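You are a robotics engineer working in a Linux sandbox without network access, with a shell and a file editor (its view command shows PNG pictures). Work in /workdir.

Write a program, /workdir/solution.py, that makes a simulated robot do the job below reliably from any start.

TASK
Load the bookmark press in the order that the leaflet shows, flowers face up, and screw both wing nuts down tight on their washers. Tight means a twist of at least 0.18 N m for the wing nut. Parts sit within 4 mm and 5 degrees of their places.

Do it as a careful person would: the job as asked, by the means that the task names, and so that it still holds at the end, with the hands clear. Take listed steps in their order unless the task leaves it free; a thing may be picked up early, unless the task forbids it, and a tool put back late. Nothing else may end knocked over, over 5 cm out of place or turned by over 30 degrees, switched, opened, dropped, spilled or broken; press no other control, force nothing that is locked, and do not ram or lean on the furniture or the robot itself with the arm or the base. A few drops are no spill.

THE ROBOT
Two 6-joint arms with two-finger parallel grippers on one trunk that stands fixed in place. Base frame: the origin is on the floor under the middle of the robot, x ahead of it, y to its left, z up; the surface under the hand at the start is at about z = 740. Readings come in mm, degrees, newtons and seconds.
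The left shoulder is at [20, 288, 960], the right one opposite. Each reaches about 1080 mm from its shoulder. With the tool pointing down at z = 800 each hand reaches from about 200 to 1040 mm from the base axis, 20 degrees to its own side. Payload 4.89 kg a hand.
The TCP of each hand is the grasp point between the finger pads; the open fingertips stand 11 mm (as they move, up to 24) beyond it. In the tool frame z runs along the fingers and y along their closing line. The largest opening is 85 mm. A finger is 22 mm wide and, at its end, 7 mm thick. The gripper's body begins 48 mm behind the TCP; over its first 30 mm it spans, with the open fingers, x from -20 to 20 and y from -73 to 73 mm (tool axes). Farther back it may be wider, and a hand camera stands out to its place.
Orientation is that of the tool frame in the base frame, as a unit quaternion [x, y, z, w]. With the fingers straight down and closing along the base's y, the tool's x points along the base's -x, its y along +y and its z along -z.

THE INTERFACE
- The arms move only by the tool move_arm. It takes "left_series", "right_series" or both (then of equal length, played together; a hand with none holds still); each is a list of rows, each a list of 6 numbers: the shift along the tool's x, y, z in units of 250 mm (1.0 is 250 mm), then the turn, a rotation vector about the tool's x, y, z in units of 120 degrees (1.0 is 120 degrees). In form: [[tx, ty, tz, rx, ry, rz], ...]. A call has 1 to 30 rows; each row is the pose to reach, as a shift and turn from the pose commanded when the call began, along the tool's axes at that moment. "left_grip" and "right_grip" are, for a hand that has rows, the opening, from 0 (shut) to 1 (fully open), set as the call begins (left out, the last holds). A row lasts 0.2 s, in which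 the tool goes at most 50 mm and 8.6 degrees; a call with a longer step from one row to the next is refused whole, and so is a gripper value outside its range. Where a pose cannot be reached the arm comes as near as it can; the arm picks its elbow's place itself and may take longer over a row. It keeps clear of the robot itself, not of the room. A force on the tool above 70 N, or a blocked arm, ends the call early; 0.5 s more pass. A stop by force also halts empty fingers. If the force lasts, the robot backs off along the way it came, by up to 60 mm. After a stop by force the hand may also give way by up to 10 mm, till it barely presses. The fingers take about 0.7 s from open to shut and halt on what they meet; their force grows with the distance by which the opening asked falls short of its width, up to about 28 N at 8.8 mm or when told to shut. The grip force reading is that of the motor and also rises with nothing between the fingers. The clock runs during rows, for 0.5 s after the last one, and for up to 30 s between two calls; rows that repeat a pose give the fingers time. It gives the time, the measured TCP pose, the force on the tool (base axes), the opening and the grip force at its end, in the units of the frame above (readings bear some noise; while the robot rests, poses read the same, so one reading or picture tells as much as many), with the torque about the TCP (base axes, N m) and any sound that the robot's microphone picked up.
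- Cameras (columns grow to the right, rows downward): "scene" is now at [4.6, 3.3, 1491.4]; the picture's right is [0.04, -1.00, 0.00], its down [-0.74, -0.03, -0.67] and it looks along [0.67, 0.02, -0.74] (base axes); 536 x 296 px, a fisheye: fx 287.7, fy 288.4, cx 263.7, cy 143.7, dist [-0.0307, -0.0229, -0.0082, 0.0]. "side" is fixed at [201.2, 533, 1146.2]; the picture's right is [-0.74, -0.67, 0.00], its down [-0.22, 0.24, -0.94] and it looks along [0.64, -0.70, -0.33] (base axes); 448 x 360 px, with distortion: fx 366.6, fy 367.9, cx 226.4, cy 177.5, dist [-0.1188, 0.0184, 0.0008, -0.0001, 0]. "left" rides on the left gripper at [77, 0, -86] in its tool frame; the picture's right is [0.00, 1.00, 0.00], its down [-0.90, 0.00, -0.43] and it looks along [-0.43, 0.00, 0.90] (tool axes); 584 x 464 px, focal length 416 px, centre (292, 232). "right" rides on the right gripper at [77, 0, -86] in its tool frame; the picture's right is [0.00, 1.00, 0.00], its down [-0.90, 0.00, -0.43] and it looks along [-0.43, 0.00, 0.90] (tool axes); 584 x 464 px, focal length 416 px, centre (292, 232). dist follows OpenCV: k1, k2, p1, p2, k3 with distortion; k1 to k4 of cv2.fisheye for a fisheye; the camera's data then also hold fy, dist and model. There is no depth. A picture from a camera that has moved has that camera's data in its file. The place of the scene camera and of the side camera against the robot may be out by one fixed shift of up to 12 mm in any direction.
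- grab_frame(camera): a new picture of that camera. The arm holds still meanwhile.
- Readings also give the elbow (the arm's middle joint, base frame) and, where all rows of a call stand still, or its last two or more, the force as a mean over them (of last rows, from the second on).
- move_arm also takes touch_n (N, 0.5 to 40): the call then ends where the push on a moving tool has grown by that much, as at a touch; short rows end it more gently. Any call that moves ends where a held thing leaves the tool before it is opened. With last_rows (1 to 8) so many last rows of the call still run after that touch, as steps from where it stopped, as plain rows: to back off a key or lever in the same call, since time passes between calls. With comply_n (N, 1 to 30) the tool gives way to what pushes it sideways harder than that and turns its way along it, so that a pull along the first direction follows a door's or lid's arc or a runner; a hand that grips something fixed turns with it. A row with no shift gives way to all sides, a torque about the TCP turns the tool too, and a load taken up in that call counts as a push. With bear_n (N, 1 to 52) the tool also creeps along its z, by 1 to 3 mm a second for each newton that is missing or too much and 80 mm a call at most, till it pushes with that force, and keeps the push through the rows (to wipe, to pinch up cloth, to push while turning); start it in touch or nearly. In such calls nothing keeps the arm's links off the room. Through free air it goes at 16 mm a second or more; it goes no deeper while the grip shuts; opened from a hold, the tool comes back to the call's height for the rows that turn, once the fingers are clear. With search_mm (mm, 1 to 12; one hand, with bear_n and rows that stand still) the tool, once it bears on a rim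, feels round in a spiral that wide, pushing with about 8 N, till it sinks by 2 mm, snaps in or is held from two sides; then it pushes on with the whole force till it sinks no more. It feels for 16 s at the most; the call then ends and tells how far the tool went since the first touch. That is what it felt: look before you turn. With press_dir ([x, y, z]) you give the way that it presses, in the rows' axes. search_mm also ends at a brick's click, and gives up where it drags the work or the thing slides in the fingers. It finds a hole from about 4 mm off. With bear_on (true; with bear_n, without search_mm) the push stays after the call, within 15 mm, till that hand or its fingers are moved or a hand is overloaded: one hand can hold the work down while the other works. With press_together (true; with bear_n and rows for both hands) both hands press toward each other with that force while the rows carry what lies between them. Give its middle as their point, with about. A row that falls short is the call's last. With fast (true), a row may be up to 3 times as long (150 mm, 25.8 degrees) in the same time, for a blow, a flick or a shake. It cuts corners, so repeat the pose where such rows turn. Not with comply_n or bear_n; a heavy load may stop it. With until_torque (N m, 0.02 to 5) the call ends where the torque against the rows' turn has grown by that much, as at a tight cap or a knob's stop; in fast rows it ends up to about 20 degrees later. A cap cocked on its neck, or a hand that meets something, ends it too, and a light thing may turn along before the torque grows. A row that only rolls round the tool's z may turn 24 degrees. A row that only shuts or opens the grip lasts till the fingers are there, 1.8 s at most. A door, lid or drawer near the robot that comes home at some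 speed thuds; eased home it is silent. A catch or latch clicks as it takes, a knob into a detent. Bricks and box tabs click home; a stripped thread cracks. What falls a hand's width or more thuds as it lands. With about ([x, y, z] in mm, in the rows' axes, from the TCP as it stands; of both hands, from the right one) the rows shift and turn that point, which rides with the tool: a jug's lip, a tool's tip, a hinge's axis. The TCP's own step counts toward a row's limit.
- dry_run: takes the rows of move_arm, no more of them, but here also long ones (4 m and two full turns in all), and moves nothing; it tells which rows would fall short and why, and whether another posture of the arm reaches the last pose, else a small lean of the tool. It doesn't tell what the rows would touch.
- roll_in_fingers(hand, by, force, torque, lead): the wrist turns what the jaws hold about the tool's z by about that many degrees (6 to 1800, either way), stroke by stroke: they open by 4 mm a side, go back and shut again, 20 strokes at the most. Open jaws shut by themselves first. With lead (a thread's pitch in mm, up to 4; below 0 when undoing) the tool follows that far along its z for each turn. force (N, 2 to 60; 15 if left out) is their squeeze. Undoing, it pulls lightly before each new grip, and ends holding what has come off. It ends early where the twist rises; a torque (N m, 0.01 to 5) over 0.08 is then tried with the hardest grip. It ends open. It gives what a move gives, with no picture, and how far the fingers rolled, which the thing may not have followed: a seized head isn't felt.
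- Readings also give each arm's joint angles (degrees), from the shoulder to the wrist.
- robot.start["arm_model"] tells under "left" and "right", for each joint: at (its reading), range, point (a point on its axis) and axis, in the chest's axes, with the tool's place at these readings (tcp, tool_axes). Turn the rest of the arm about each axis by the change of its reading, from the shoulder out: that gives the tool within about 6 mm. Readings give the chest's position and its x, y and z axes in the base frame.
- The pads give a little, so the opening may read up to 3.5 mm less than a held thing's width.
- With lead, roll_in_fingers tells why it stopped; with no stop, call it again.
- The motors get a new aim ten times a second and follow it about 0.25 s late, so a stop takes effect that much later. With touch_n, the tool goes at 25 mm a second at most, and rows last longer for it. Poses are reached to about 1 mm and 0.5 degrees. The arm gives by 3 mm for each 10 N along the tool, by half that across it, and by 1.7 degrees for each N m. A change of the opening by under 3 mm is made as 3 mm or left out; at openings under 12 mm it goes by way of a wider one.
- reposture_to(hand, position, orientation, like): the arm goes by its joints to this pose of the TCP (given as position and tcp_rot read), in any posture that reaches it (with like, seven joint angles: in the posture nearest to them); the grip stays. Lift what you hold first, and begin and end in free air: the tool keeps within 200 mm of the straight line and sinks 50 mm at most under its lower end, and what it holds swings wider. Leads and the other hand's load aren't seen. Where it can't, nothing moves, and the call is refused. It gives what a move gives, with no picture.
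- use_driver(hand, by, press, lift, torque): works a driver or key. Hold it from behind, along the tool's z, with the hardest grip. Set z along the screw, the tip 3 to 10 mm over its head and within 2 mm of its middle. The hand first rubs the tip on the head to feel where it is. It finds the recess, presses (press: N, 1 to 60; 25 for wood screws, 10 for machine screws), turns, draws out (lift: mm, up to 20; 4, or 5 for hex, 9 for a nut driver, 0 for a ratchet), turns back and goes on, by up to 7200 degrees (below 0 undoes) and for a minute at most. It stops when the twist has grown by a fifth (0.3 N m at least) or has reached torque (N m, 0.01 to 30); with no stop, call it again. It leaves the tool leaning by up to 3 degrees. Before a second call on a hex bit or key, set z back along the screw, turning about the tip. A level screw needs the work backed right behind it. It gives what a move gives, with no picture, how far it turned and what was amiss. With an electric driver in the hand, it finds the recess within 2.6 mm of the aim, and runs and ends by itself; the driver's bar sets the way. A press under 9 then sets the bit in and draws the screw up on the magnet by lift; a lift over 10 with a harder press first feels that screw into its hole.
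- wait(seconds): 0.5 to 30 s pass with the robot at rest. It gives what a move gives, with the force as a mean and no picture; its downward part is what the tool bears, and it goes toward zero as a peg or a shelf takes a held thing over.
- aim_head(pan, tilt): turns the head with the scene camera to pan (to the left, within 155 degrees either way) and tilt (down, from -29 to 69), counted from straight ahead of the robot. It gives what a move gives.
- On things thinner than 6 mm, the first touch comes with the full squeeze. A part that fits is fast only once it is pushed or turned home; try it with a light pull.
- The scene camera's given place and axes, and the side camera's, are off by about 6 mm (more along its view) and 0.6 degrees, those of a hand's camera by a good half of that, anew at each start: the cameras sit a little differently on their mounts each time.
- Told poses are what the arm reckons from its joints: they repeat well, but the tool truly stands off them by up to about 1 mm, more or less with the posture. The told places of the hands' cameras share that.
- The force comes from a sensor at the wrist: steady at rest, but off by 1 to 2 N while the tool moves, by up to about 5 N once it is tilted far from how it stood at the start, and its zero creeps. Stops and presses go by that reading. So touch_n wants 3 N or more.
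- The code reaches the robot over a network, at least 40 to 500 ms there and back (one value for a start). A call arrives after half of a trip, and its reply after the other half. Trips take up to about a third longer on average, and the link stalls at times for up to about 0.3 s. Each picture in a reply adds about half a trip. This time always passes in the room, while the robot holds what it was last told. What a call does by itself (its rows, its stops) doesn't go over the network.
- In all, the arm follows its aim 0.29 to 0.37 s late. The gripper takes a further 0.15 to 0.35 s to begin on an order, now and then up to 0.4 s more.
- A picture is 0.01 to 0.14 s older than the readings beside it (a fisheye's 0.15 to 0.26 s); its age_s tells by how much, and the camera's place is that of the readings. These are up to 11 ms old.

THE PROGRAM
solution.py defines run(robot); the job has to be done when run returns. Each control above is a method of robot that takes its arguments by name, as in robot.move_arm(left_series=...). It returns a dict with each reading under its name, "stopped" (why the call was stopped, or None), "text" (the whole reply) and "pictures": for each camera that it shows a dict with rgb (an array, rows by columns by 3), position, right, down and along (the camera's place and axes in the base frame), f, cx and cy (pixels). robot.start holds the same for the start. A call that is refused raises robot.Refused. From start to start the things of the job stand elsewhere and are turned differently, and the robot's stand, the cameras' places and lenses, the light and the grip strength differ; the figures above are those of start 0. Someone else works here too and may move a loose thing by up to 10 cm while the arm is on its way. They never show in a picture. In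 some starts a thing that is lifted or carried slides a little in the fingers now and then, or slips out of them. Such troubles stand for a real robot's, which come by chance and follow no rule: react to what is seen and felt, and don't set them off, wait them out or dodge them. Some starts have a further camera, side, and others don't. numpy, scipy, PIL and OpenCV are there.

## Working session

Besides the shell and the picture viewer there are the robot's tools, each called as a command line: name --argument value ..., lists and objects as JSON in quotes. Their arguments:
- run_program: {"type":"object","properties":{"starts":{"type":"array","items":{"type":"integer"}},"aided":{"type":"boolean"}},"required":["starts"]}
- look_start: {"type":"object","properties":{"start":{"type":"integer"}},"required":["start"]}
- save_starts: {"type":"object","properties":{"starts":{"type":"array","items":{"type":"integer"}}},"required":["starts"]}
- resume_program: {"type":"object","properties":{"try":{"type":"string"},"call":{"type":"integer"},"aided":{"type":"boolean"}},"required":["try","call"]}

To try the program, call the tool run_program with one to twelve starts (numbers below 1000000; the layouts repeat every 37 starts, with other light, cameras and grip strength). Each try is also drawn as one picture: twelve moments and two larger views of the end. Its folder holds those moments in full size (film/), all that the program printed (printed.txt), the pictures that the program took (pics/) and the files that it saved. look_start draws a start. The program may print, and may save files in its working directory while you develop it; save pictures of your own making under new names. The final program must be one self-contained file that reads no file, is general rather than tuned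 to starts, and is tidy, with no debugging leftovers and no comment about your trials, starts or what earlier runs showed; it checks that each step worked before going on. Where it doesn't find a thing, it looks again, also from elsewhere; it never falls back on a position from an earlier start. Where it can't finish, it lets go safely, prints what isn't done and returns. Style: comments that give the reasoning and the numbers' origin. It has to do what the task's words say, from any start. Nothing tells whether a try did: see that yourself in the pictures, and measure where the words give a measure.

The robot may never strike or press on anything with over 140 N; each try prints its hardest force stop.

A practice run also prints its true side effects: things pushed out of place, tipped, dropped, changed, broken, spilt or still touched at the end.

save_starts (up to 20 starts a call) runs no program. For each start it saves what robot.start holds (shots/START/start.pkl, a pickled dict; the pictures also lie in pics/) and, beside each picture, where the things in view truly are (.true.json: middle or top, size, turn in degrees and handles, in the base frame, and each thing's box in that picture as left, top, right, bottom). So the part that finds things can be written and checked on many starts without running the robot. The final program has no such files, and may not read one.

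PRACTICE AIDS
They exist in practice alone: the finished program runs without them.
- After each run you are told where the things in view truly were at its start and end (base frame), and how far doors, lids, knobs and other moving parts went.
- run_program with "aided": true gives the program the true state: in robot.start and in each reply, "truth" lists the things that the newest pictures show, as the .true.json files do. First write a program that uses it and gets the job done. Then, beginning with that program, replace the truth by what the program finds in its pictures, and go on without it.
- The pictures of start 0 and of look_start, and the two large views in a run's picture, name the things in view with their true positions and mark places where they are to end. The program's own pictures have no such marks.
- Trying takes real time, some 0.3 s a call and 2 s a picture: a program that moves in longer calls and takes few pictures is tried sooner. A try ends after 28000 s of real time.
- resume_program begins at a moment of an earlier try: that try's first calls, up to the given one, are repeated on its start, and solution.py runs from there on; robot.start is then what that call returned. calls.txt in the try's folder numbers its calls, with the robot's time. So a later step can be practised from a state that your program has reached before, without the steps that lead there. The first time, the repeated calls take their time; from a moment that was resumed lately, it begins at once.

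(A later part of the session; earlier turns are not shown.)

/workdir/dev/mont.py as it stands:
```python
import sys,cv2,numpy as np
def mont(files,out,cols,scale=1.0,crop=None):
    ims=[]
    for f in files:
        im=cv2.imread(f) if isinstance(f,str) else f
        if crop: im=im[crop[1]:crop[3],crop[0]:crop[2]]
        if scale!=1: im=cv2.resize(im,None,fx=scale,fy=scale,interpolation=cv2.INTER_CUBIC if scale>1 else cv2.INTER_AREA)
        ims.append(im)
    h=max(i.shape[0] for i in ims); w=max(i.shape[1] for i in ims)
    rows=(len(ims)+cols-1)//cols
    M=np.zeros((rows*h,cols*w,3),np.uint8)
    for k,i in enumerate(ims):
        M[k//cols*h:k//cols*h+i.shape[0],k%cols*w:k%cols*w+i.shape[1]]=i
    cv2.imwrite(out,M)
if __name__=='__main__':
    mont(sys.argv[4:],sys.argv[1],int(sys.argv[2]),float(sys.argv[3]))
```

```bash
cd /workdir; cat > dev/cal0.py <<'E'
import pickle,numpy as np,cv2
from scipy.spatial.transform import Rotation as Rot
from scipy.optimize import least_squares
from mont import mont
np.set_printoptions(precision=3,suppress=True,linewidth=200)
L=[l for l in pickle.load(open('../runs/005_start0/log.pkl','rb')) if l[0]=='cal']
def cam(c):
    M=np.array([c['right'],c['down'],c['along']]).T; u,s,v=np.linalg.svd(M); return np.array(c['position'],float),u@v
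rel=[];
for n,s,p,R,c,t in L:
    cp,cR=cam(c); rel.append(np.r_[R.T@(cp-p),Rot.from_matrix(R.T@cR).as_euler('ZYX',degrees=True)])
print(np.mean(rel,0),np.std(rel,0))
def proj(P,cp,cR,c,x=np.zeros(8)):
    cp=cp+cR@x[:3]; cR=cR@Rot.from_rotvec(np.radians(x[3:6])).as_matrix()
    q=(P-cp)@cR; n=q[...,:2]/q[...,2:]; n=n*(1+x[7]*(n**2).sum(-1,keepdims=True)); return n*(c['f']+x[6])+[c['cx']-.5,c['cy']-.5]
res=0.33
xs=np.arange(630,900,res); ys=np.arange(60,270,res)
G=np.stack([*np.meshgrid(xs,ys,indexing='ij'),np.full((len(xs),len(ys)),753.)],-1)
O=[];V=[]
for n,s,p,R,c,t in L:
    uv=proj(G,*cam(c),c).astype(np.float32)
    O.append(cv2.remap(c['rgb'],uv[...,0],uv[...,1],cv2.INTER_CUBIC))
mont([o[...,::-1] for o in O],'../tmp/m.png',5,0.45)
pts=[np.array([cx,cy])+k*36*np.array([np.cos(np.radians(a)),np.sin(np.radians(a))]) for cx,cy,a in((677,167,-94),(847,157,-92)) for k in(-1,0,1)]
obs=[];h=55
for j,p in enumerate(pts):
    i0,j0=int((p[0]-630)/res),int((p[1]-60)/res); ref=0 if j<3 else 4
    T=O[ref][i0-h:i0+h+1,j0-h:j0+h+1]
    for k,o in enumerate(O):
        W=o[max(i0-h-35,0):i0+h+36,j0-h-35:j0+h+36]; m=cv2.matchTemplate(W,T,cv2.TM_CCOEFF_NORMED); _,mx,_,(b,a)=cv2.minMaxLoc(m)
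        if mx>0.9 and 0<a<70 and 0<b<70:
            da=.5*(m[a-1,b]-m[a+1,b])/(m[a-1,b]-2*mx+m[a+1,b]); db=.5*(m[a,b-1]-m[a,b+1])/(m[a,b-1]-2*mx+m[a,b+1])
            P=np.array([630+(i0+a-35+da)*res,60+(j0+b-35+db)*res,753]); obs.append((j,k,proj(P,*cam(L[k][4]),L[k][4])))
print(len(obs))
for free in ([0,1,2,3,4,5],[0,1,2,3,4,5,6],[0,1,2,3,4,5,6,7]):
  for use in (range(10),[0,1,2,3,4,5,9]):
    def f(v):
        x=np.zeros(8); x[free]=v[:len(free)]; P=np.c_[v[len(free):-1].reshape(-1,2),np.full(6,753+v[-1])]
        return np.r_[np.concatenate([proj(P[j],*cam(L[k][4]),L[k][4],x)-uv for j,k,uv in obs if k in use]),v[-1]*.1]
    r=least_squares(f,np.r_[np.zeros(len(free)),np.ravel(pts),0])
    print(r.x[:len(free)],'dz',r.x[-1].round(2),'rms',np.std(r.fun).round(3),np.abs(r.fun).max().round(2), r.x[len(free):-1].reshape(-1,2)[[1,4]].ravel())
E
cd dev; python3 cal0.py
```

```text
[ 77.207  -0.173 -86.272  89.995   0.014 -25.457] [0.744 0.574 0.165 0.047 0.043 0.05 ]
44
[-0.134  1.514  1.253 -0.03  -0.263 -0.074] dz 0.52 rms 0.186 0.64 [678.689 165.827 848.336 155.219]
[-0.555  1.918 -0.574 -0.094 -0.131 -0.287] dz 1.87 rms 0.148 0.49 [678.559 165.658 848.762 155.729]
[-0.135  1.536  0.87  -0.025 -0.262 -0.074  0.81 ] dz 0.52 rms 0.185 0.66 [678.693 165.827 848.264 155.224]
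[-0.559  1.972 -0.904 -0.08  -0.129 -0.289  0.782] dz 1.88 rms 0.147 0.49 [678.574 165.656 848.643 155.742]
[-0.129  1.478  1.086 -0.04  -0.264 -0.072  0.6   -0.003] dz 0.51 rms 0.184 0.6 [678.702 165.828 848.338 155.212]
[-0.601  2.221 -1.461 -0.011 -0.116 -0.304  1.758  0.009] dz 1.89 rms 0.143 0.47 [678.586 165.645 848.287 155.805]
```

```bash
cd /workdir/dev; cat >> cal0.py <<'E'
print()
Mn=Rot.from_euler('ZYX',[90,0,-25.46],degrees=True).as_matrix()
A=[];B=[]
for l in pickle.load(open('../runs/005_start0/log.pkl','rb')):
    n,s,p,R,c,t=l; cp,cR=cam(c); Rt=cR@Mn.T
    print(n,s,p,cp-p-Rt@[77.2,0,-86.2])
cam0=cam
for l in L:
    n,s,p,R,c,t=l; cp,cR=cam0(c); c['position']=p+cR@Mn.T@[77.2,0,-86.2]
for use in (range(10),[0,1,2,3,4,5,9]):
    free=[0,1,2,3,4,5]
    r=least_squares(f,np.r_[np.zeros(len(free)),np.ravel(pts),0])
    print(r.x[:len(free)],'dz',r.x[-1].round(2),'rms',np.std(r.fun).round(3),np.abs(r.fun).max().round(2), r.x[len(free):-1].reshape(-1,2)[[1,4]].ravel())
E
python3 cal0.py | tail -19
```

```text
cal left [720.5 164.9 860.3] [-0.534 -0.402  0.07 ]
cal left [719.8 164.9 860.3] [-0.978 -0.928  0.005]
cal left [720.3 165.3 859.8] [-1.025 -0.042  0.233]
cal left [719.3 165.2 860.1] [-1.056  0.125  0.266]
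cal left [720.2 165.3 950. ] [-0.535 -0.509 -0.027]
cal left [700.3 165.2 820.1] [-0.634 -0.161 -0.03 ]
cal left [699.9 164.5 859.8] [-0.366 -0.268 -0.127]
cal left [720.4 165.2 860.2] [-0.473  0.053  0.158]
cal left [720.1 165.5 859.4] [-0.728 -0.418  0.507]
cal left [719.7 164.8 860.9] [-1.188 -0.697 -0.031]
bar left [639.8 169.  770.7] [-1.134 -0.744  0.049]
grip left [847.5 157.4 765. ] [-0.96  -0.812  0.264]
held left [846.8 157.1 830.2] [-0.98  -0.552  0.111]
base right [826.8 -82.6 860.4] [-0.467 -0.699 -0.274]
basegrip right [827.2 -81.7 764.9] [-0.201 -0.887 -0.1  ]
after right [ 759.5 -100.4  898.6] [-0.751 -0.873 -0.025]
[ 0.211  1.285  1.619 -0.115 -0.343 -0.116] dz -0.33 rms 0.162 0.36 [679.529 166.139 849.728 155.516]
[-1.164  1.545  1.725 -0.087  0.075 -0.805] dz 0.05 rms 0.087 0.31 [679.613 165.63  849.535 157.404]
```

```bash
mkdir -p /workdir/src; cd /workdir; cat > src/a_core.py <<'E'
"""Load a bookmark press as its leaflet shows and screw the wing nuts tight.

Lengths are in mm and angles in degrees, in the base frame unless said otherwise.
"""
import itertools

import cv2
import numpy as np
from scipy import ndimage
from scipy.optimize import least_squares
from scipy.spatial.transform import Rotation

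# ---------------------------------------------------------------------------------------------
# The kit. Heights count from the table top.
# ---------------------------------------------------------------------------------------------
TABLE = 740.0                    # as the task gives it; a fingertip's touch refines it per hand
LENGTH, WIDTH = 176.0, 54.0      # base, blotters, cards and top board share one outline
STUD_SPAN = 74.0                 # studs and holes lie this far to either side of the middle
STUD_TOP, STUD_RADIUS = 81.0, 3.0
HOLE_RADIUS = 4.0
REST_TOP, REST_BAR_TOP = 9.0, 7.0    # battens that carry the sheets, and their cross bars
BLOTTERS = ("white", "pink", "blue", "green")
SHEETS = BLOTTERS + ("card",)
SIZE = {**{kind: (LENGTH, WIDTH, 4.0) for kind in SHEETS},
        "board": (LENGTH, WIDTH, 14.0), "base": (LENGTH, WIDTH, 14.0),
        "washer": (22.0, 22.0, 6.0), "nut": (37.0, 16.0, 18.0)}

# ---------------------------------------------------------------------------------------------
# The robot. Link lengths are those of arm_model, the camera's mount that of the task's text.
# ---------------------------------------------------------------------------------------------
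UPPER_ARM, FOREARM, SIDE_OFFSET, WRIST_LINK, TOOL_LENGTH = 425.0, 392.0, 134.0, 100.0, 242.0
OPEN = 85.0
DOWN = np.diag([-1.0, 1.0, -1.0])    # tool axes with the fingers down and the camera nearest
CAMERA_AT = np.array([76.8, 0.0, -86.3])
CAMERA_AXES = Rotation.from_euler("ZYX", [90, 0, -25.46], degrees=True).as_matrix()
TRAVEL_Z = TABLE + STUD_TOP + 50     # fingertips (24 below the TCP) clear the studs by 26


class Trouble(Exception):
    """A step went wrong in a way that a fresh look and another go may mend."""


def unit(angle):
    """Level unit vector at this heading."""
    return np.array([np.cos(np.radians(angle)), np.sin(np.radians(angle))])


def heading(vector):
    return np.degrees(np.arctan2(vector[1], vector[0]))


def half_turn(angle):
    """The angle brought into -90..90: every part of the kit looks the same after half a turn."""
    return (angle + 90.0) % 180.0 - 90.0


def tip_length(opening):
    """How far the fingertips stand beyond the TCP; measured by touching the table."""
    return float(np.interp(opening, [0, 10, 22, 40, 54, 66, 85],
                           [23.8, 24.2, 24.1, 22.4, 20.0, 17.4, 10.6]))


# A pose is [x, y, z, yaw, lean_x, lean_y]: the tool is turned by yaw about the vertical, and then
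# leant so that the fingers point toward (lean_x, lean_y) by that many degrees. Blending such
# poses never winds the last joint the wrong way round.
def make_pose(xy, z, yaw=0.0, lean=(0.0, 0.0)):
    return np.array([xy[0], xy[1], z, yaw, lean[0], lean[1]], float)


def raised(pose, height):
    return pose + [0, 0, height, 0, 0, 0]


def axes_of(pose):
    lean = Rotation.from_rotvec([pose[5], -pose[4], 0.0], degrees=True)
    return (lean * Rotation.from_euler("z", pose[3], degrees=True)).as_matrix() @ DOWN


def pose_of(position, axes):
    z = axes[:, 2]
    lean = z[:2] / max(np.hypot(z[0], z[1]), 1e-9) * np.degrees(np.arccos(min(1.0, -z[2])))
    upright = Rotation.from_rotvec([-lean[1], lean[0], 0.0], degrees=True).as_matrix() @ axes
    return np.array([*position, heading(-upright[:, 0]), *lean])


class Hand:
    """One arm: what it reads, what it was last told, and how it is moved."""

    def __init__(self, robot, side):
        self.robot, self.side = robot, side
        chest = np.array(robot.start["chest position"], float)
        self.root = chest + robot.start["arm_model"][side]["point"][0]
        self.table = TABLE               # the table's height in this arm's own reckoning
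        self.mount_error = np.zeros(6)   # of the camera, in its own axes (mm, degrees)
        self.table_colour = None
        self.read(robot.start)
        self.aim = self.pose.copy()

    def read(self, reply):
        self.position = np.array(reply[self.side + "_position"], float)
        self.axes = Rotation.from_quat(reply[self.side + "_tcp_rot"]).as_matrix()
        self.pose = pose_of(self.position, self.axes)
        self.gap = reply[self.side + "_finger_gap"]
        self.force = np.array(reply.get(self.side + "_mean force", reply[self.side + "_ft_force"]))
        self.torque = np.array(reply[self.side + "_torque"], float)

    # -- reach ----------------------------------------------------------------------------------
    def spare_reach(self, pose):
        """How much farther the arm could stretch at this pose; below 0 it is out of reach."""
        tool = axes_of(pose)[:, 2]
        wrist = pose[:3] - TOOL_LENGTH * tool - self.root
        inward = -np.sign(self.root[1])
        plane = heading(wrist) - inward * np.degrees(np.arcsin(SIDE_OFFSET / np.hypot(*wrist[:2])))
        ahead, across = np.append(unit(plane), 0.0), np.append(unit(plane + 90), 0.0)
        link = np.cross(tool, across)
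        wrist = wrist - WRIST_LINK * link / np.linalg.norm(link)
        # With the elbow bent by less than 15 degrees the arm follows its aim poorly.
        longest = (UPPER_ARM + FOREARM) * np.cos(np.radians(15 / 2))
        return longest - np.hypot(wrist @ ahead, wrist[2])

    def outward(self, xy):
        """Level direction from this arm's root to a place."""
        return unit(heading(np.asarray(xy[:2]) - self.root[:2]))

    def drawn_in(self, pose):
        """The pose, drawn toward the arm's root as far as it takes to reach it."""
        pose = pose.copy()
        while (spare := self.spare_reach(pose)) < -0.5:
            pose[:2] += spare * self.outward(pose)
        return pose

    # -- motion ---------------------------------------------------------------------------------
    def _call(self, poses, opening=None, **stops):
        """One move_arm call through these poses. Returns why it was stopped, or None."""
        axes, rows = axes_of(self.aim), []
        for pose in poses:
            turn = Rotation.from_matrix(axes.T @ axes_of(pose)).as_rotvec(degrees=True)
            rows.append([*(axes.T @ (pose[:3] - self.aim[:3]) / 250), *(turn / 120)])
        call = {self.side + "_series": np.array(rows).tolist(), **stops}
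        if opening is not None:
            call[self.side + "_grip"] = float(np.clip(opening / OPEN, 0, 1))
        reply = self.robot.move_arm(**call)
        self.read(reply)
        # The joints stick and slip by about 0.6 mm, so the pose that was ordered is the better
        # guess of the next call's origin, unless the call was cut short or fell short.
        miss = self.pose - poses[-1]
        if reply["stopped"] or np.abs(miss[:3]).max() > 4 or np.abs(miss[3:]).max() > 1.5:
            self.aim = self.pose.copy()
        else:
            self.aim = poses[-1] + 0.25 * miss
        return reply["stopped"]

    def move(self, *waypoints, step=40.0, turn=8.0, rest=2, opening=None, **stops):
        """Go straight from waypoint to waypoint, by at most step mm and turn degrees a row."""
        poses, last = [], self.aim
        for pose in waypoints:
            way = pose - last
            count = max(np.linalg.norm(way[:3]) / step,
                        (abs(way[3]) + np.linalg.norm(way[4:])) / turn, 1)
            poses += [self.drawn_in(last + way * share)
                      for share in np.linspace(0, 1, int(np.ceil(count)) + 1)[1:]]
            last = pose
        poses += [poses[-1]] * rest
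        for first in range(0, len(poses), 30):
            if stopped := self._call(poses[first:first + 30], opening, **stops):
                return stopped
        return None

    def go(self, *waypoints, **how):
        """A move through free air: a stop on the way is trouble."""
        if stopped := self.move(*waypoints, **how):
            raise Trouble(stopped)

    def travel(self, pose, height=TRAVEL_Z, **how):
        """Go up to the height if need be, across, and down to the pose."""
        start, end = self.aim.copy(), pose.copy()
        start[2], end[2] = max(start[2], height), max(end[2], height)
        self.go(*([start] if start[2] > self.aim[2] + 1 else []), end,
                *([pose] if end[2] > pose[2] + 1 else []), **how)

    def grip(self, opening):
        """Open or shut the fingers and wait for them: 0.7 s of travel after 0.75 s of delay."""
        self._call([self.aim] * 6, opening)
        return self.gap

    def park(self):
        """Out of the other arm's way, above everything on the table."""
        xy = self.root[:2] + [480, -np.sign(self.root[1]) * 60] + [0, -130]
        self.travel(make_pose(xy, TABLE + 280), rest=0)

    # -- the camera -----------------------------------------------------------------------------
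    def look(self):
        return View(self, self.robot.grab_frame(camera=self.side)["pictures"][self.side])

    def viewpoint(self, target, distance, yaw=0.0, row=165):
        """A pose that shows the target this far off, in a row above the fingers (rows 297 on).
        The tool leans outward only as far as the reach demands."""
        ray = CAMERA_AXES @ [0, (row - 232) / 416, 1]
        in_tool = CAMERA_AT + distance * ray / np.linalg.norm(ray)
        for lean in range(0, 41, 4):
            pose = make_pose((0, 0), 0, yaw, lean * self.outward(target))
            pose[:3] = target - axes_of(pose) @ in_tool
            if self.spare_reach(pose) >= 0:
                break
        return self.drawn_in(pose)


class View:
    """A hand camera's picture, with the camera's place corrected by the hand's calibration."""

    def __init__(self, hand, picture):
        self.hand, self.rgb = hand, np.asarray(picture["rgb"])[..., :3]
        self.focal = picture["f"]
        self.centre = np.array([picture["cx"], picture["cy"]]) - 0.5
        self.gap, self.table = hand.gap, hand.table
        # The camera's axes come with one more digit than the tool's quaternion.
        told = np.column_stack([picture["right"], picture["down"], picture["along"]])
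        self.tool_axes = Rotation.from_matrix(told).as_matrix() @ CAMERA_AXES.T
        self.tcp = hand.position.copy()
        self.mount(hand.mount_error)

    def mount(self, error):
        nominal = self.tool_axes @ CAMERA_AXES
        self.position = self.tcp + self.tool_axes @ CAMERA_AT + nominal @ error[:3]
        self.axes = nominal @ Rotation.from_rotvec(error[3:], degrees=True).as_matrix()

    def project(self, points):
        local = (np.asarray(points) - self.position) @ self.axes
        return local[..., :2] / np.maximum(local[..., 2:], 1e-3) * self.focal + self.centre

    def on_plane(self, pixels, z):
        """Where the rays of these pixels meet the level plane at height z."""
        flat = (np.asarray(pixels, float) - self.centre) / self.focal
        rays = np.concatenate([flat, np.ones_like(flat[..., :1])], -1) @ self.axes.T
        return self.position + rays * (z - self.position[2]) / rays[..., 2:]
E
cat > dev/rec.py <<'E'


# ---- development only: record every view ----
import pickle as _pk
REC=[]
np.set_printoptions(precision=2,suppress=True,linewidth=200)
def _look(self,name=''):
    import inspect
    g=self.robot.grab_frame(camera=self.side); v=View(self,g['pictures'][self.side])
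    REC.append(dict(name=name or inspect.stack()[1].function,side=self.side,tcp=self.position.copy(),gap=self.gap,table=self.table,mount=self.mount_error.copy(),colour=self.table_colour,pic=g['pictures'][self.side],truth=g.get('truth')))
    return v
Hand.look=_look
def save_rec(): _pk.dump(REC,open('rec.pkl','wb'))
E
cat src/a_core.py dev/rec.py > solution.py; cat >> solution.py <<'E'
def run(robot):
    L,R=Hand(robot,'left'),Hand(robot,'right')
    def lk(h,t,d,yaw=0,name='survey',row=165):
        p=h.viewpoint(np.array(t,float),d,yaw,row); h.travel(p,rest=3,opening=85); print(name,p,h.pose-p,round(h.spare_reach(p),1)); h.look(name)
    R.park()
    for t in ((730,150),(930,150),(730,-60)): lk(L,[*t,740],380)
    L.park()
    for t in ((730,-420),(930,-420),(930,-130),(730,-170)): lk(R,[*t,740],380)
    p=make_pose((720,-110),1010,0,(42,0)); R.travel(p,rest=3); R.look('leaflet')
    T=[t for t in robot.start['truth'] if 'yaw' in t]
    b=[t for t in T if t['name']=='press base']
    if b:
        b=b[0]; lk(R,[*b['centre'][:2],754],230,half_turn(b['yaw']),'base',row=200); lk(R,[*b['centre'][:2],821],150,half_turn(b['yaw']+90),'studs')
    for t in T:
        if t['name'] in('wing nut','thick washer'): lk(R,t['centre'],190,0,t['name'])
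    for t in T:
        if t['name'] in('top board',): lk(R,t['centre'],240,half_turn(t['yaw']),t['name'],row=200)
    save_rec()
E
```

```text
(no output)
```

run_program --starts '[3,4]' --aided true

```text
start 3: the program ran to its end; ended at 54 s after 32 calls; force stops 0; side effects: none; picture: runs/007_start3/film.png
truly, at the start (base frame, mm): press base middle [850.0, -207.0, 781.0], turned -95.0 degrees; white blotter middle [870.0, 73.0, 751.0], turned -90.0 degrees; cover card middle [955.0, 73.0, 751.0], turned -92.0 degrees; pink blotter middle [702.0, -436.0, 751.0], turned -87.0 degrees; cover card middle [786.0, -430.0, 751.0], turned -85.0 degrees; blue blotter middle [871.0, -425.0, 751.0], turned -85.0 degrees; cover card middle [956.0, -420.0, 751.0], turned -87.0 degrees; green blotter middle [700.0, 75.0, 751.0], turned -92.0 degrees; cover card middle [785.0, 74.0, 751.0], turned -90.0 degrees; top board middle [941.0, -184.0, 747.0], turned -84.0 degrees; thick washer middle [781.0, -286.0, 743.0], turned -177.0 degrees; thick washer middle [788.0, -179.0, 743.0], turned 91.0 degrees; wing nut middle [722.0, -149.0, 749.0], turned 118.0 degrees; wing nut middle [995.0, -64.0, 749.0], turned 0.0 degrees; batten rest middle [834.0, -427.0, 744.0], turned -86.0 degrees; viola seed tin middle [758.0, -650.0, 748.0], turned -82.0 degrees
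truly, at the end (base frame, mm): press base middle [850.0, -207.0, 781.0], turned -95.0 degrees; white blotter middle [870.0, 73.0, 751.0], turned -90.0 degrees; cover card middle [955.0, 73.0, 751.0], turned -92.0 degrees; pink blotter middle [702.0, -436.0, 751.0], turned -87.0 degrees; cover card middle [786.0, -430.0, 751.0], turned -85.0 degrees; blue blotter middle [871.0, -425.0, 751.0], turned -85.0 degrees; cover card middle [956.0, -420.0, 751.0], turned -87.0 degrees; green blotter middle [700.0, 75.0, 751.0], turned -92.0 degrees; cover card middle [785.0, 74.0, 751.0], turned -90.0 degrees; top board middle [941.0, -184.0, 747.0], turned -84.0 degrees; thick washer middle [781.0, -286.0, 743.0], turned -177.0 degrees; thick washer middle [788.0, -179.0, 743.0], turned 91.0 degrees; wing nut middle [722.0, -149.0, 749.0], turned 118.0 degrees; wing nut middle [995.0, -64.0, 749.0], turned 0.0 degrees; leaflet middle [1145.0, -227.0, 873.0], turned -86.0 degrees; batten rest middle [832.0, 74.0, 744.0], turned -91.0 degrees
survey [ 700.08  150.   1018.41    0.      0.     -0.  ] [ 0.02 -0.2   0.09 -0.    0.    0.  ] 155.2
survey [ 881.6   155.74 1015.73    0.      3.82   -1.19] [ 0.6  -0.04 -0.03  0.   -0.15  0.04] 19.0
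survey [ 700.08  -60.   1018.41    0.      0.     -0.  ] [ 0.02  0.1   0.39  0.11  0.11 -0.34] 58.5
survey [ 700.08 -420.   1018.41    0.      0.      0.  ] [ 0.12  0.   -0.51 -0.23 -0.11 -0.11] 204.2
survey [ 900.08 -420.   1018.41    0.      0.      0.  ] [-0.08  0.   -0.31 -0.23 -0.11 -0.11] 21.1
survey [ 881.72 -136.12 1015.75    0.      3.79    1.26] [-0.32 -0.18  0.45 -0.   -0.13 -0.12] 13.0
survey [ 700.08 -170.   1018.41    0.      0.      0.  ] [-0.48 -0.1  -0.51  0.11  0.23  0.11] 162.0
base [ 849.49 -212.83  882.34   85.      0.      0.  ] [-0.19 -0.37 -0.44  0.06  0.17  0.15] 85.9
studs [ 884.54 -210.02  878.66   -5.      0.      0.  ] [ 0.06  0.22  0.04  0.07  0.1  -0.23] 52.4
thick washer [ 804.44 -286.    839.05    0.      0.      0.  ] [-0.14  0.2  -0.45 -0.11 -0.23  0.11] 154.2
thick washer [ 811.44 -179.    839.05    0.      0.      0.  ] [ 0.16  0.2  -0.35 -0.11 -0.23  0.11] 121.5
wing nut [ 745.44 -149.    845.05    0.      0.      0.  ] [-0.24  0.2  -0.15 -0.11  0.11  0.23] 172.3
wing nut [986.5  -76.16 846.75   0.    18.69   7.12] [-0.3   0.26  0.35  0.47  0.05  0.1 ] 4.5
top board [ 930.73 -177.09  884.43  -84.      3.86    1.03] [0.67 0.39 0.47 0.   0.05 0.06] 16.6

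start 4: the program ran to its end; ended at 51 s after 32 calls; force stops 0; side effects: none; picture: runs/007_start4/film.png
truly, at the start (base frame, mm): press base middle [894.0, -89.0, 781.0], turned -89.0 degrees; white blotter middle [913.0, 163.0, 751.0], turned -82.0 degrees; cover card middle [998.0, 172.0, 751.0], turned -84.0 degrees; pink blotter middle [713.0, -378.0, 751.0], turned -81.0 degrees; cover card middle [796.0, -363.0, 751.0], turned -79.0 degrees; blue blotter middle [880.0, -347.0, 751.0], turned -79.0 degrees; cover card middle [964.0, -332.0, 751.0], turned -81.0 degrees; green blotter middle [744.0, 143.0, 751.0], turned -84.0 degrees; cover card middle [829.0, 153.0, 751.0], turned -82.0 degrees; top board middle [1020.0, -128.0, 747.0], turned -89.0 degrees; thick washer middle [892.0, -210.0, 743.0], turned 52.0 degrees; thick washer middle [679.0, 44.0, 743.0], turned -170.0 degrees; wing nut middle [795.0, -45.0, 749.0], turned 121.0 degrees; wing nut middle [699.0, -12.0, 749.0], turned -46.0 degrees; batten rest middle [876.0, 158.0, 744.0], turned -83.0 degrees
truly, at the end (base frame, mm): press base middle [894.0, -89.0, 781.0], turned -89.0 degrees; white blotter middle [913.0, 163.0, 751.0], turned -82.0 degrees; cover card middle [998.0, 172.0, 751.0], turned -84.0 degrees; pink blotter middle [713.0, -378.0, 751.0], turned -81.0 degrees; cover card middle [796.0, -363.0, 751.0], turned -79.0 degrees; blue blotter middle [880.0, -347.0, 751.0], turned -79.0 degrees; cover card middle [964.0, -332.0, 751.0], turned -81.0 degrees; green blotter middle [744.0, 143.0, 751.0], turned -84.0 degrees; cover card middle [829.0, 153.0, 751.0], turned -82.0 degrees; top board middle [1020.0, -128.0, 747.0], turned -89.0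 degrees; thick washer middle [892.0, -210.0, 743.0], turned 52.0 degrees; thick washer middle [679.0, 44.0, 743.0], turned -170.0 degrees; wing nut middle [795.0, -45.0, 749.0], turned 121.0 degrees; wing nut middle [699.0, -12.0, 749.0], turned -46.0 degrees; leaflet middle [1168.0, -151.0, 873.0], turned -88.0 degrees; batten rest middle [843.0, -354.0, 744.0], turned -80.0 degrees
truly, parts that move: green mailer left front ear turns from 90 (shut) to 0 (open) degrees: -0 at the start, -0 to -0 on the way, -0 at the end
survey [ 700.08  150.   1018.41    0.      0.     -0.  ] [-0.18  0.2   0.19  0.11 -0.11 -0.  ] 155.5
survey [ 881.6   155.74 1015.73    0.      3.82   -1.19] [-0.2  -0.14  0.67 -0.   -0.04  0.15] 19.2
survey [ 700.08  -60.   1018.41    0.      0.     -0.  ] [ 0.22  0.2  -0.21  0.23  0.23 -0.23] 58.7
survey [ 700.08 -420.   1018.41    0.      0.      0.  ] [ 0.12  0.2   0.39 -0.    0.   -0.11] 204.5
survey [ 900.08 -420.   1018.41    0.      0.      0.  ] [-0.08 -0.5   0.29  0.    0.11 -0.11] 21.4
survey [ 881.72 -136.12 1015.75    0.      3.79    1.27] [-0.42  0.12 -0.25 -0.11  0.22 -0.12] 13.3
survey [ 700.08 -170.   1018.41    0.      0.      0.  ] [ 0.02 -0.2   0.19 -0.11  0.11  0.11] 162.3
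base [893.9  -83.15 882.34 -89.     0.     0.  ] [-0.1  -0.25 -0.04  0.3   0.16  0.  ] 3.9
studs [920.92 -91.47 882.62   1.     7.44   2.95] [-0.02  0.37  0.08  0.03 -0.    0.1 ] 17.5
thick washer [ 915.44 -210.    839.05    0.      0.      0.  ] [ 0.16  0.1  -0.15 -0.   -0.11  0.  ] 30.1
thick washer [702.44  44.   839.05   0.     0.     0.  ] [-0.14 -0.1  -0.15  0.   -0.11  0.11] 118.4
wing nut [818.44 -45.   845.05   0.     0.     0.  ] [ 0.26 -0.1  -0.55  0.   -0.11  0.11] 63.8
wing nut [722.44 -12.   845.05   0.     0.     0.  ] [-0.24 -0.1   0.05  0.   -0.11  0.11] 131.7
top board [ 983.44 -129.63  880.05  -89.     15.31    4.66] [-0.24  0.53  0.65 -0.02 -0.06 -0.13] 5.2
```

```bash
cd /workdir; python3 dev/mont.py tmp/m.png 4 0.75 $(ls runs/007_start4/pics/*.png | tail -n +5 | head -16)
```

```text
(no output)
```

View /workdir/tmp/m.png

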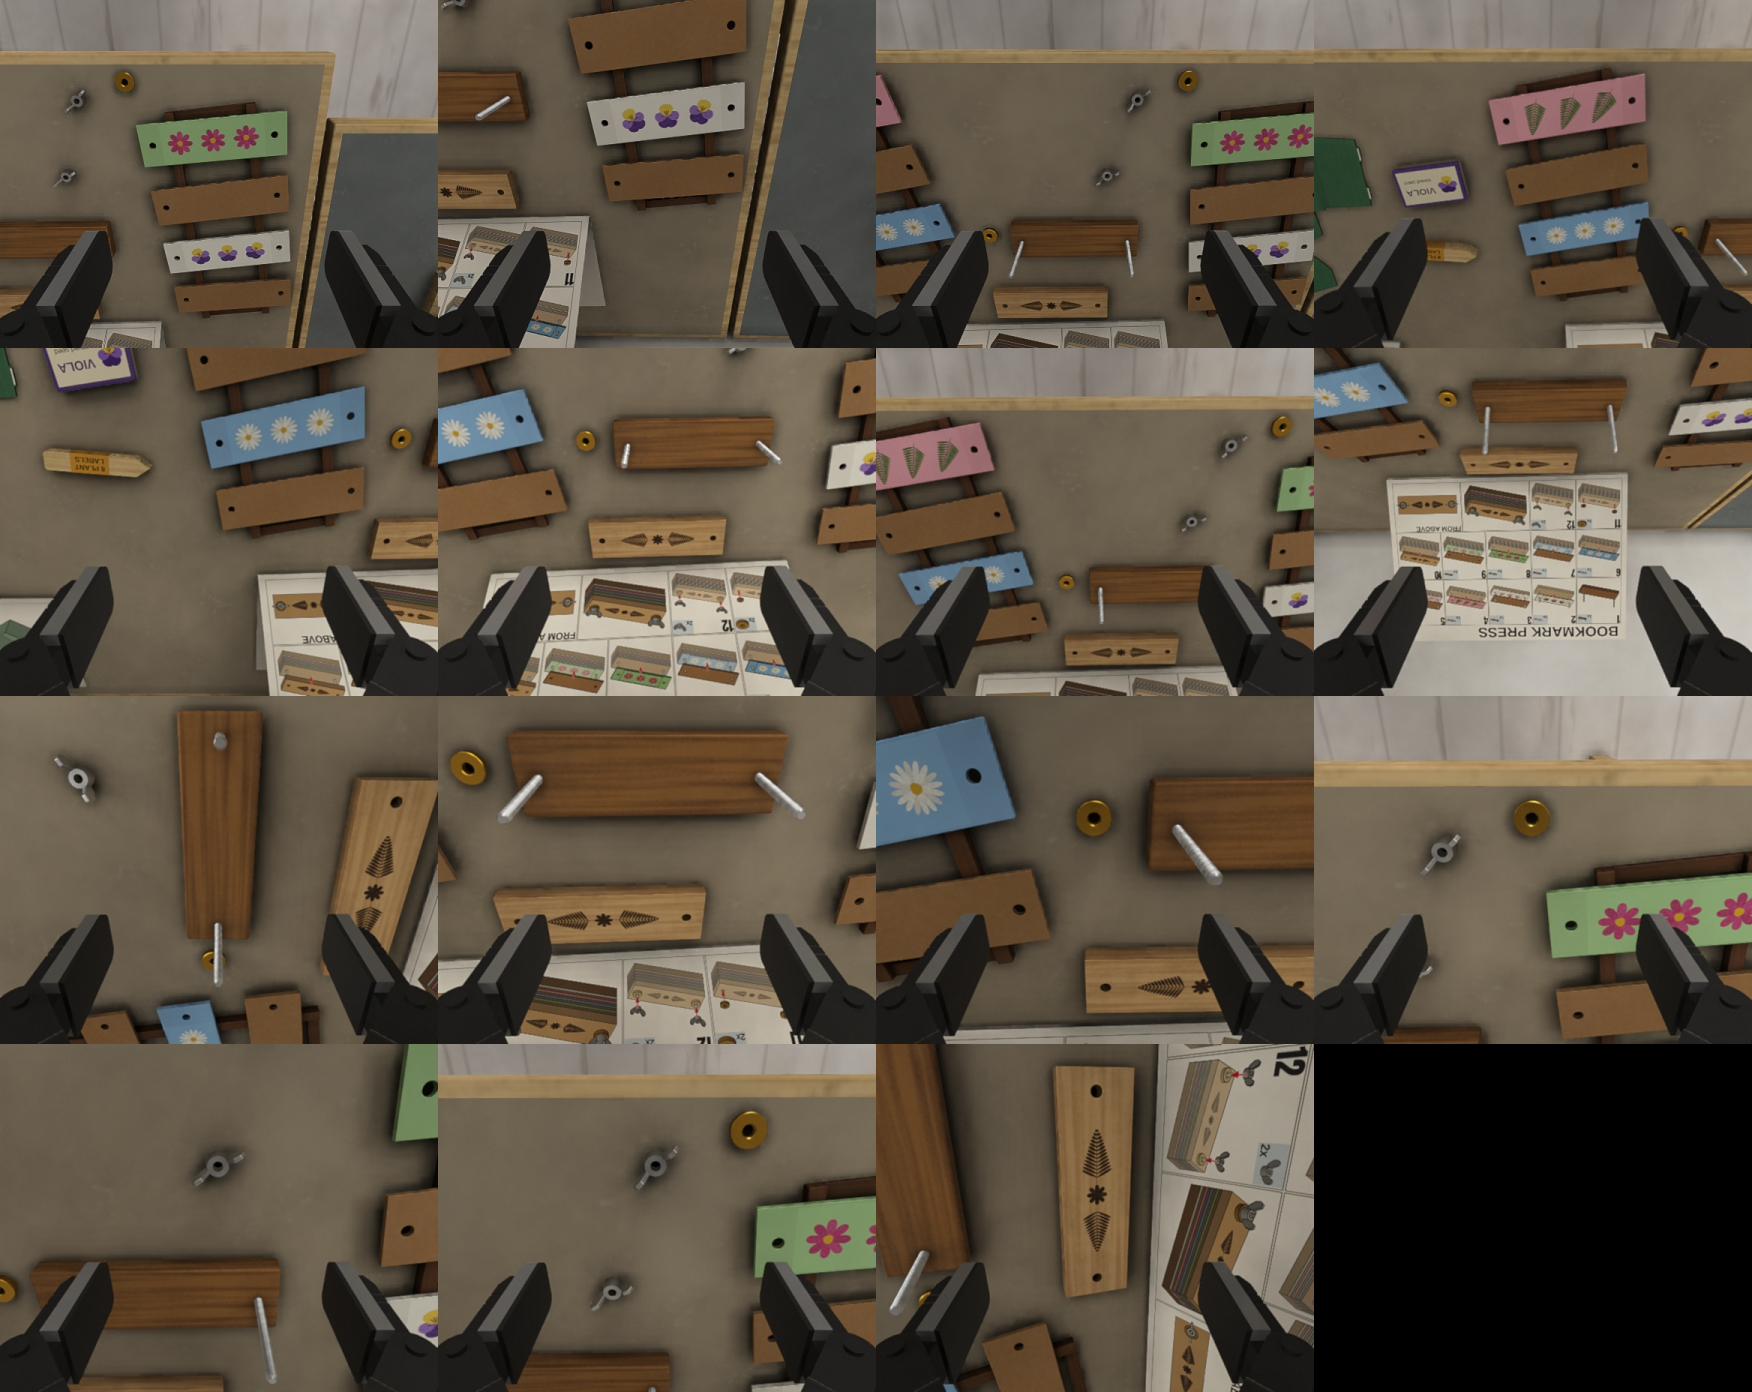

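```bash
cd /workdir; cat src/a_core.py dev/rec.py > solution.py; cat >> solution.py <<'E'
def run(robot):
    L,R=Hand(robot,'left'),Hand(robot,'right')
    def lk(h,t,d,yaw=0,name='survey',row=165):
        p=h.viewpoint(np.array(t,float),d,yaw,row); h.travel(p,rest=3,opening=85); h.look(name)
    def cal(h,name):
        T=[t for r in REC for t in r['truth'] if t['name']==name][0]; c=np.array(T['centre'][:2])
        for yaw,z,dx,dy in ((0,900,0,70),(0,900,-90,-70),(0,810,0,0),(90,810,0,0),(135,860,0,0),(-90,810,0,0)):
            h.travel(make_pose(c+dx*unit(yaw)+dy*unit(yaw+90)+20*unit(yaw),z,yaw),height=850,rest=3); h.look('cal')
    R.park()
    for t in ((730,150),(930,150),(730,-60)): lk(L,[*t,740],380)
    cal(L,'green blotter')
    L.park()
    for t in ((730,-420),(930,-420),(930,-130),(730,-170)): lk(R,[*t,740],380)
    cal(R,'pink blotter')
    p=make_pose((800,-130),1000,0,(55,0)); R.travel(p,height=1000,rest=3); R.look('leaflet')
    T={(t['name'],tuple(t['centre'])):t for r in REC for t in r['truth'] if 'yaw' in t}.values()
    b=[t for t in T if t['name']=='press base']
    if b:
        b=b[0]; lk(R,[*b['centre'][:2],754],230,half_turn(b['yaw']),'base',row=200); lk(R,[*b['centre'][:2],821],150,half_turn(b['yaw']+90),'studs')
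    for t in T:
        if t['name'] in('wing nut','thick washer'): lk(R,t['centre'],190,0,t['name'])
    for t in T:
        if t['name'] in('top board',): lk(R,t['centre'],240,half_turn(t['yaw']),t['name'],row=200)
    save_rec()
E
```

```text
(no output)
```

run_program --starts '[1,5,8,16,21,34]' --aided true

```text
start 1: the program ran to its end; ended at 98 s after 58 calls; force stops 0; side effects: none; picture: runs/008_start1/film.png
truly, at the start (base frame, mm): press base middle [801.0, -132.0, 781.0], turned -83.0 degrees; white blotter middle [898.0, 107.0, 751.0], turned -88.0 degrees; cover card middle [983.0, 109.0, 751.0], turned -90.0 degrees; pink blotter middle [694.0, -345.0, 751.0], turned -110.0 degrees; cover card middle [775.0, -372.0, 751.0], turned -108.0 degrees; blue blotter middle [855.0, -400.0, 751.0], turned -108.0 degrees; cover card middle [935.0, -428.0, 751.0], turned -110.0 degrees; green blotter middle [728.0, 103.0, 751.0], turned -90.0 degrees; cover card middle [813.0, 105.0, 751.0], turned -88.0 degrees; top board middle [946.0, -121.0, 747.0], turned -92.0 degrees; thick washer middle [710.0, -214.0, 743.0], turned -152.0 degrees; thick washer middle [732.0, -85.0, 743.0], turned -167.0 degrees; wing nut middle [653.0, 6.0, 749.0], turned 75.0 degrees; wing nut middle [653.0, -50.0, 749.0], turned -109.0 degrees; batten rest middle [819.0, -388.0, 744.0], turned -109.0 degrees; viola seed tin middle [758.0, -600.0, 748.0], turned -82.0 degrees
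truly, at the end (base frame, mm): press base middle [801.0, -132.0, 781.0], turned -83.0 degrees; white blotter middle [898.0, 107.0, 751.0], turned -88.0 degrees; cover card middle [983.0, 109.0, 751.0], turned -90.0 degrees; pink blotter middle [694.0, -345.0, 751.0], turned -110.0 degrees; cover card middle [775.0, -372.0, 751.0], turned -108.0 degrees; blue blotter middle [855.0, -400.0, 751.0], turned -108.0 degrees; cover card middle [935.0, -428.0, 751.0], turned -110.0 degrees; green blotter middle [728.0, 103.0, 751.0], turned -90.0 degrees; cover card middle [813.0, 105.0, 751.0], turned -88.0 degrees; top board middle [946.0, -121.0, 747.0], turned -92.0 degrees; thick washer middle [710.0, -214.0, 743.0], turned -152.0 degrees; thick washer middle [732.0, -85.0, 743.0], turned -167.0 degrees; wing nut middle [653.0, 6.0, 749.0], turned 75.0 degrees; wing nut middle [653.0, -50.0, 749.0], turned -109.0 degrees; leaflet middle [1146.0, -97.0, 873.0], turned -90.0 degrees; batten rest middle [860.0, 106.0, 744.0], turned -89.0 degrees

start 5: the program ran to its end; ended at 102 s after 58 calls; force stops 0; side effects: none; picture: runs/008_start5/film.png
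truly, at the start (base frame, mm): press base middle [832.0, -97.0, 781.0], turned -74.0 degrees; white blotter middle [843.0, 105.0, 751.0], turned -89.0 degrees; cover card middle [928.0, 105.0, 751.0], turned -91.0 degrees; pink blotter middle [671.0, -403.0, 751.0], turned -89.0 degrees; cover card middle [756.0, -400.0, 751.0], turned -87.0 degrees; blue blotter middle [841.0, -396.0, 751.0], turned -87.0 degrees; cover card middle [926.0, -393.0, 751.0], turned -89.0 degrees; green blotter middle [673.0, 105.0, 751.0], turned -91.0 degrees; cover card middle [758.0, 105.0, 751.0], turned -89.0 degrees; top board middle [961.0, -114.0, 747.0], turned -91.0 degrees; thick washer middle [642.0, -115.0, 743.0], turned -20.0 degrees; thick washer middle [753.0, -163.0, 743.0], turned -2.0 degrees; wing nut middle [638.0, -50.0, 749.0], turned -103.0 degrees; wing nut middle [713.0, -118.0, 749.0], turned 77.0 degrees; viola seed tin middle [758.0, -600.0, 748.0], turned -82.0 degrees; batten rest middle [803.0, -398.0, 744.0], turned -88.0 degrees
truly, at the end (base frame, mm): press base middle [832.0, -97.0, 781.0], turned -74.0 degrees; white blotter middle [843.0, 105.0, 751.0], turned -89.0 degrees; cover card middle [928.0, 105.0, 751.0], turned -91.0 degrees; pink blotter middle [671.0, -403.0, 751.0], turned -89.0 degrees; cover card middle [756.0, -400.0, 751.0], turned -87.0 degrees; blue blotter middle [841.0, -396.0, 751.0], turned -87.0 degrees; cover card middle [926.0, -393.0, 751.0], turned -89.0 degrees; green blotter middle [673.0, 105.0, 751.0], turned -91.0 degrees; cover card middle [758.0, 105.0, 751.0], turned -89.0 degrees; top board middle [961.0, -114.0, 747.0], turned -91.0 degrees; thick washer middle [642.0, -115.0, 743.0], turned -20.0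 degrees; thick washer middle [753.0, -163.0, 743.0], turned -2.0 degrees; wing nut middle [638.0, -50.0, 749.0], turned -103.0 degrees; wing nut middle [713.0, -118.0, 749.0], turned 77.0 degrees; leaflet middle [1135.0, -157.0, 873.0], turned -88.0 degrees; batten rest middle [806.0, 105.0, 744.0], turned -90.0 degrees

start 8: the program ran to its end; ended at 105 s after 58 calls; force stops 0; side effects: none; picture: runs/008_start8/film.png
truly, at the start (base frame, mm): press base middle [847.0, -143.0, 781.0], turned -84.0 degrees; white blotter middle [855.0, 55.0, 751.0], turned -91.0 degrees; cover card middle [940.0, 52.0, 751.0], turned -93.0 degrees; pink blotter middle [662.0, -473.0, 751.0], turned -86.0 degrees; cover card middle [747.0, -465.0, 751.0], turned -84.0 degrees; blue blotter middle [831.0, -457.0, 751.0], turned -84.0 degrees; cover card middle [916.0, -449.0, 751.0], turned -86.0 degrees; green blotter middle [685.0, 62.0, 751.0], turned -93.0 degrees; cover card middle [770.0, 58.0, 751.0], turned -91.0 degrees; top board middle [940.0, -144.0, 747.0], turned -87.0 degrees; thick washer middle [728.0, -76.0, 743.0], turned -173.0 degrees; thick washer middle [765.0, -178.0, 743.0], turned 140.0 degrees; wing nut middle [717.0, -201.0, 749.0], turned 69.0 degrees; wing nut middle [759.0, -305.0, 749.0], turned -114.0 degrees; viola seed tin middle [758.0, -650.0, 748.0], turned -82.0 degrees; batten rest middle [794.0, -460.0, 744.0], turned -85.0 degrees
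truly, at the end (base frame, mm): press base middle [847.0, -143.0, 781.0], turned -84.0 degrees; white blotter middle [855.0, 55.0, 751.0], turned -91.0 degrees; cover card middle [940.0, 52.0, 751.0], turned -93.0 degrees; pink blotter middle [662.0, -473.0, 751.0], turned -86.0 degrees; cover card middle [747.0, -465.0, 751.0], turned -84.0 degrees; blue blotter middle [831.0, -457.0, 751.0], turned -84.0 degrees; cover card middle [916.0, -449.0, 751.0], turned -86.0 degrees; green blotter middle [685.0, 62.0, 751.0], turned -93.0 degrees; cover card middle [770.0, 58.0, 751.0], turned -91.0 degrees; top board middle [940.0, -144.0, 747.0], turned -87.0 degrees; thick washer middle [728.0, -76.0, 743.0], turned -173.0 degrees; thick washer middle [765.0, -178.0, 743.0], turned 140.0 degrees; wing nut middle [717.0, -201.0, 749.0], turned 69.0 degrees; wing nut middle [759.0, -305.0, 749.0], turned -114.0 degrees; leaflet middle [1093.0, -232.0, 873.0], turned -90.0 degrees; batten rest middle [818.0, 56.0, 744.0], turned -92.0 degrees

start 16: the program ran to its end; ended at 100 s after 58 calls; force stops 0; side effects: none; picture: runs/008_start16/film.png
truly, at the start (base frame, mm): press base middle [789.0, -100.0, 781.0], turned -88.0 degrees; white blotter middle [842.0, 134.0, 751.0], turned -99.0 degrees; cover card middle [926.0, 119.0, 751.0], turned -101.0 degrees; pink blotter middle [665.0, -352.0, 751.0], turned -88.0 degrees; cover card middle [750.0, -347.0, 751.0], turned -86.0 degrees; blue blotter middle [835.0, -343.0, 751.0], turned -86.0 degrees; cover card middle [920.0, -339.0, 751.0], turned -88.0 degrees; green blotter middle [675.0, 163.0, 751.0], turned -101.0 degrees; cover card middle [758.0, 149.0, 751.0], turned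 -99.0 degrees; top board middle [902.0, -86.0, 747.0], turned -94.0 degrees; thick washer middle [680.0, -79.0, 743.0], turned -84.0 degrees; thick washer middle [977.0, -114.0, 743.0], turned 172.0 degrees; wing nut middle [678.0, -26.0, 749.0], turned -132.0 degrees; wing nut middle [720.0, -226.0, 749.0], turned -166.0 degrees; batten rest middle [805.0, 140.0, 744.0], turned -100.0 degrees; batten rest middle [797.0, -345.0, 744.0], turned -87.0 degrees
truly, at the end (base frame, mm): press base middle [789.0, -100.0, 781.0], turned -88.0 degrees; white blotter middle [842.0, 134.0, 751.0], turned -99.0 degrees; cover card middle [926.0, 119.0, 751.0], turned -101.0 degrees; pink blotter middle [665.0, -352.0, 751.0], turned -88.0 degrees; cover card middle [750.0, -347.0, 751.0], turned -86.0 degrees; blue blotter middle [835.0, -343.0, 751.0], turned -86.0 degrees; cover card middle [920.0, -339.0, 751.0], turned -88.0 degrees; green blotter middle [675.0, 163.0, 751.0], turned -101.0 degrees; cover card middle [758.0, 149.0, 751.0], turned -99.0 degrees; top board middle [902.0, -86.0, 747.0], turned -94.0 degrees; thick washer middle [680.0, -79.0, 743.0], turned -84.0 degrees; thick washer middle [977.0, -114.0, 743.0], turned 172.0 degrees; wing nut middle [678.0, -26.0, 749.0], turned -132.0 degrees; wing nut middle [720.0, -226.0, 749.0], turned -166.0 degrees; leaflet middle [1119.0, -65.0, 873.0], turned -87.0 degrees; batten rest middle [805.0, 140.0, 744.0], turned -100.0 degrees
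truly, parts that move: green mailer left inner wall turns from 90 (shut) to 0 (open) degrees: 0 at the start, 0 to 0 on the way, 0 at the end

start 21: the program ran to its end; ended at 124 s after 58 calls; force stops 0; side effects: none; picture: runs/008_start21/film.png
truly, at the start (base frame, mm): press base middle [840.0, -94.0, 781.0], turned -86.0 degrees; white blotter middle [843.0, 152.0, 751.0], turned -88.0 degrees; cover card middle [928.0, 153.0, 751.0], turned -90.0 degrees; pink blotter middle [664.0, -296.0, 751.0], turned -96.0 degrees; cover card middle [749.0, -304.0, 751.0], turned -94.0 degrees; blue blotter middle [834.0, -312.0, 751.0], turned -94.0 degrees; cover card middle [918.0, -320.0, 751.0], turned -96.0 degrees; green blotter middle [673.0, 149.0, 751.0], turned -90.0 degrees; cover card middle [758.0, 150.0, 751.0], turned -88.0 degrees; top board middle [921.0, -73.0, 747.0], turned -86.0 degrees; thick washer middle [667.0, -106.0, 743.0], turned 149.0 degrees; thick washer middle [805.0, 26.0, 743.0], turned 151.0 degrees; wing nut middle [761.0, -55.0, 749.0], turned -112.0 degrees; wing nut middle [937.0, -189.0, 749.0], turned -11.0 degrees; batten rest middle [805.0, 151.0, 744.0], turned -89.0 degrees
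truly, at the end (base frame, mm): press base middle [840.0, -94.0, 781.0], turned -86.0 degrees; white blotter middle [843.0, 152.0, 751.0], turned -88.0 degrees; cover card middle [928.0, 153.0, 751.0], turned -90.0 degrees; pink blotter middle [664.0, -296.0, 751.0], turned -96.0 degrees; cover card middle [749.0, -304.0, 751.0], turned -94.0 degrees; blue blotter middle [834.0, -312.0, 751.0], turned -94.0 degrees; cover card middle [918.0, -320.0, 751.0], turned -96.0 degrees; green blotter middle [673.0, 149.0, 751.0], turned -90.0 degrees; cover card middle [758.0, 150.0, 751.0], turned -88.0 degrees; top board middle [921.0, -73.0, 747.0], turned -86.0 degrees; thick washer middle [667.0, -106.0, 743.0], turned 149.0 degrees; thick washer middle [805.0, 26.0, 743.0], turned 151.0 degrees; wing nut middle [761.0, -55.0, 749.0], turned -112.0 degrees; wing nut middle [937.0, -189.0, 749.0], turned -11.0 degrees; leaflet middle [1103.0, -142.0, 873.0], turned -92.0 degrees; batten rest middle [805.0, 151.0, 744.0], turned -89.0 degrees
truly, parts that move: green mailer left inner wall turns from 90 (shut) to 0 (open) degrees: 0 at the start, 0 to 0 on the way, 0 at the end

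start 34: the program ran to its end; ended at 119 s after 58 calls; force stops 0; side effects: none; picture: runs/008_start34/film.png
truly, at the start (base frame, mm): press base middle [751.0, -80.0, 781.0], turned 8.0 degrees; white blotter middle [858.0, 116.0, 751.0], turned -87.0 degrees; cover card middle [943.0, 119.0, 751.0], turned -89.0 degrees; pink blotter middle [689.0, -342.0, 751.0], turned -113.0 degrees; cover card middle [768.0, -374.0, 751.0], turned -111.0 degrees; blue blotter middle [847.0, -405.0, 751.0], turned -111.0 degrees; cover card middle [926.0, -437.0, 751.0], turned -113.0 degrees; green blotter middle [688.0, 110.0, 751.0], turned -89.0 degrees; cover card middle [773.0, 113.0, 751.0], turned -87.0 degrees; top board middle [938.0, -159.0, 747.0], turned -111.0 degrees; thick washer middle [712.0, -9.0, 743.0], turned 93.0 degrees; thick washer middle [640.0, -196.0, 743.0], turned 9.0 degrees; wing nut middle [830.0, -239.0, 749.0], turned -21.0 degrees; wing nut middle [754.0, -205.0, 749.0], turned -48.0 degrees; batten rest middle [820.0, 115.0, 744.0], turned -88.0 degrees
truly, at the end (base frame, mm): press base middle [751.0, -80.0, 781.0], turned 8.0 degrees; white blotter middle [858.0, 116.0, 751.0], turned -87.0 degrees; cover card middle [943.0, 119.0, 751.0], turned -89.0 degrees; pink blotter middle [689.0, -342.0, 751.0], turned -113.0 degrees; cover card middle [768.0, -374.0, 751.0], turned -111.0 degrees; blue blotter middle [847.0, -405.0, 751.0], turned -111.0 degrees; cover card middle [926.0, -437.0, 751.0], turned -113.0 degrees; green blotter middle [688.0, 110.0, 751.0], turned -89.0 degrees; cover card middle [773.0, 113.0, 751.0], turned -87.0 degrees; top board middle [938.0, -159.0, 747.0], turned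 -111.0 degrees; thick washer middle [712.0, -9.0, 743.0], turned 93.0 degrees; thick washer middle [640.0, -196.0, 743.0], turned 9.0 degrees; wing nut middle [830.0, -239.0, 749.0], turned -21.0 degrees; wing nut middle [754.0, -205.0, 749.0], turned -48.0 degrees; leaflet middle [1143.0, -152.0, 873.0], turned -100.0 degrees; batten rest middle [812.0, -391.0, 744.0], turned -112.0 degrees
```

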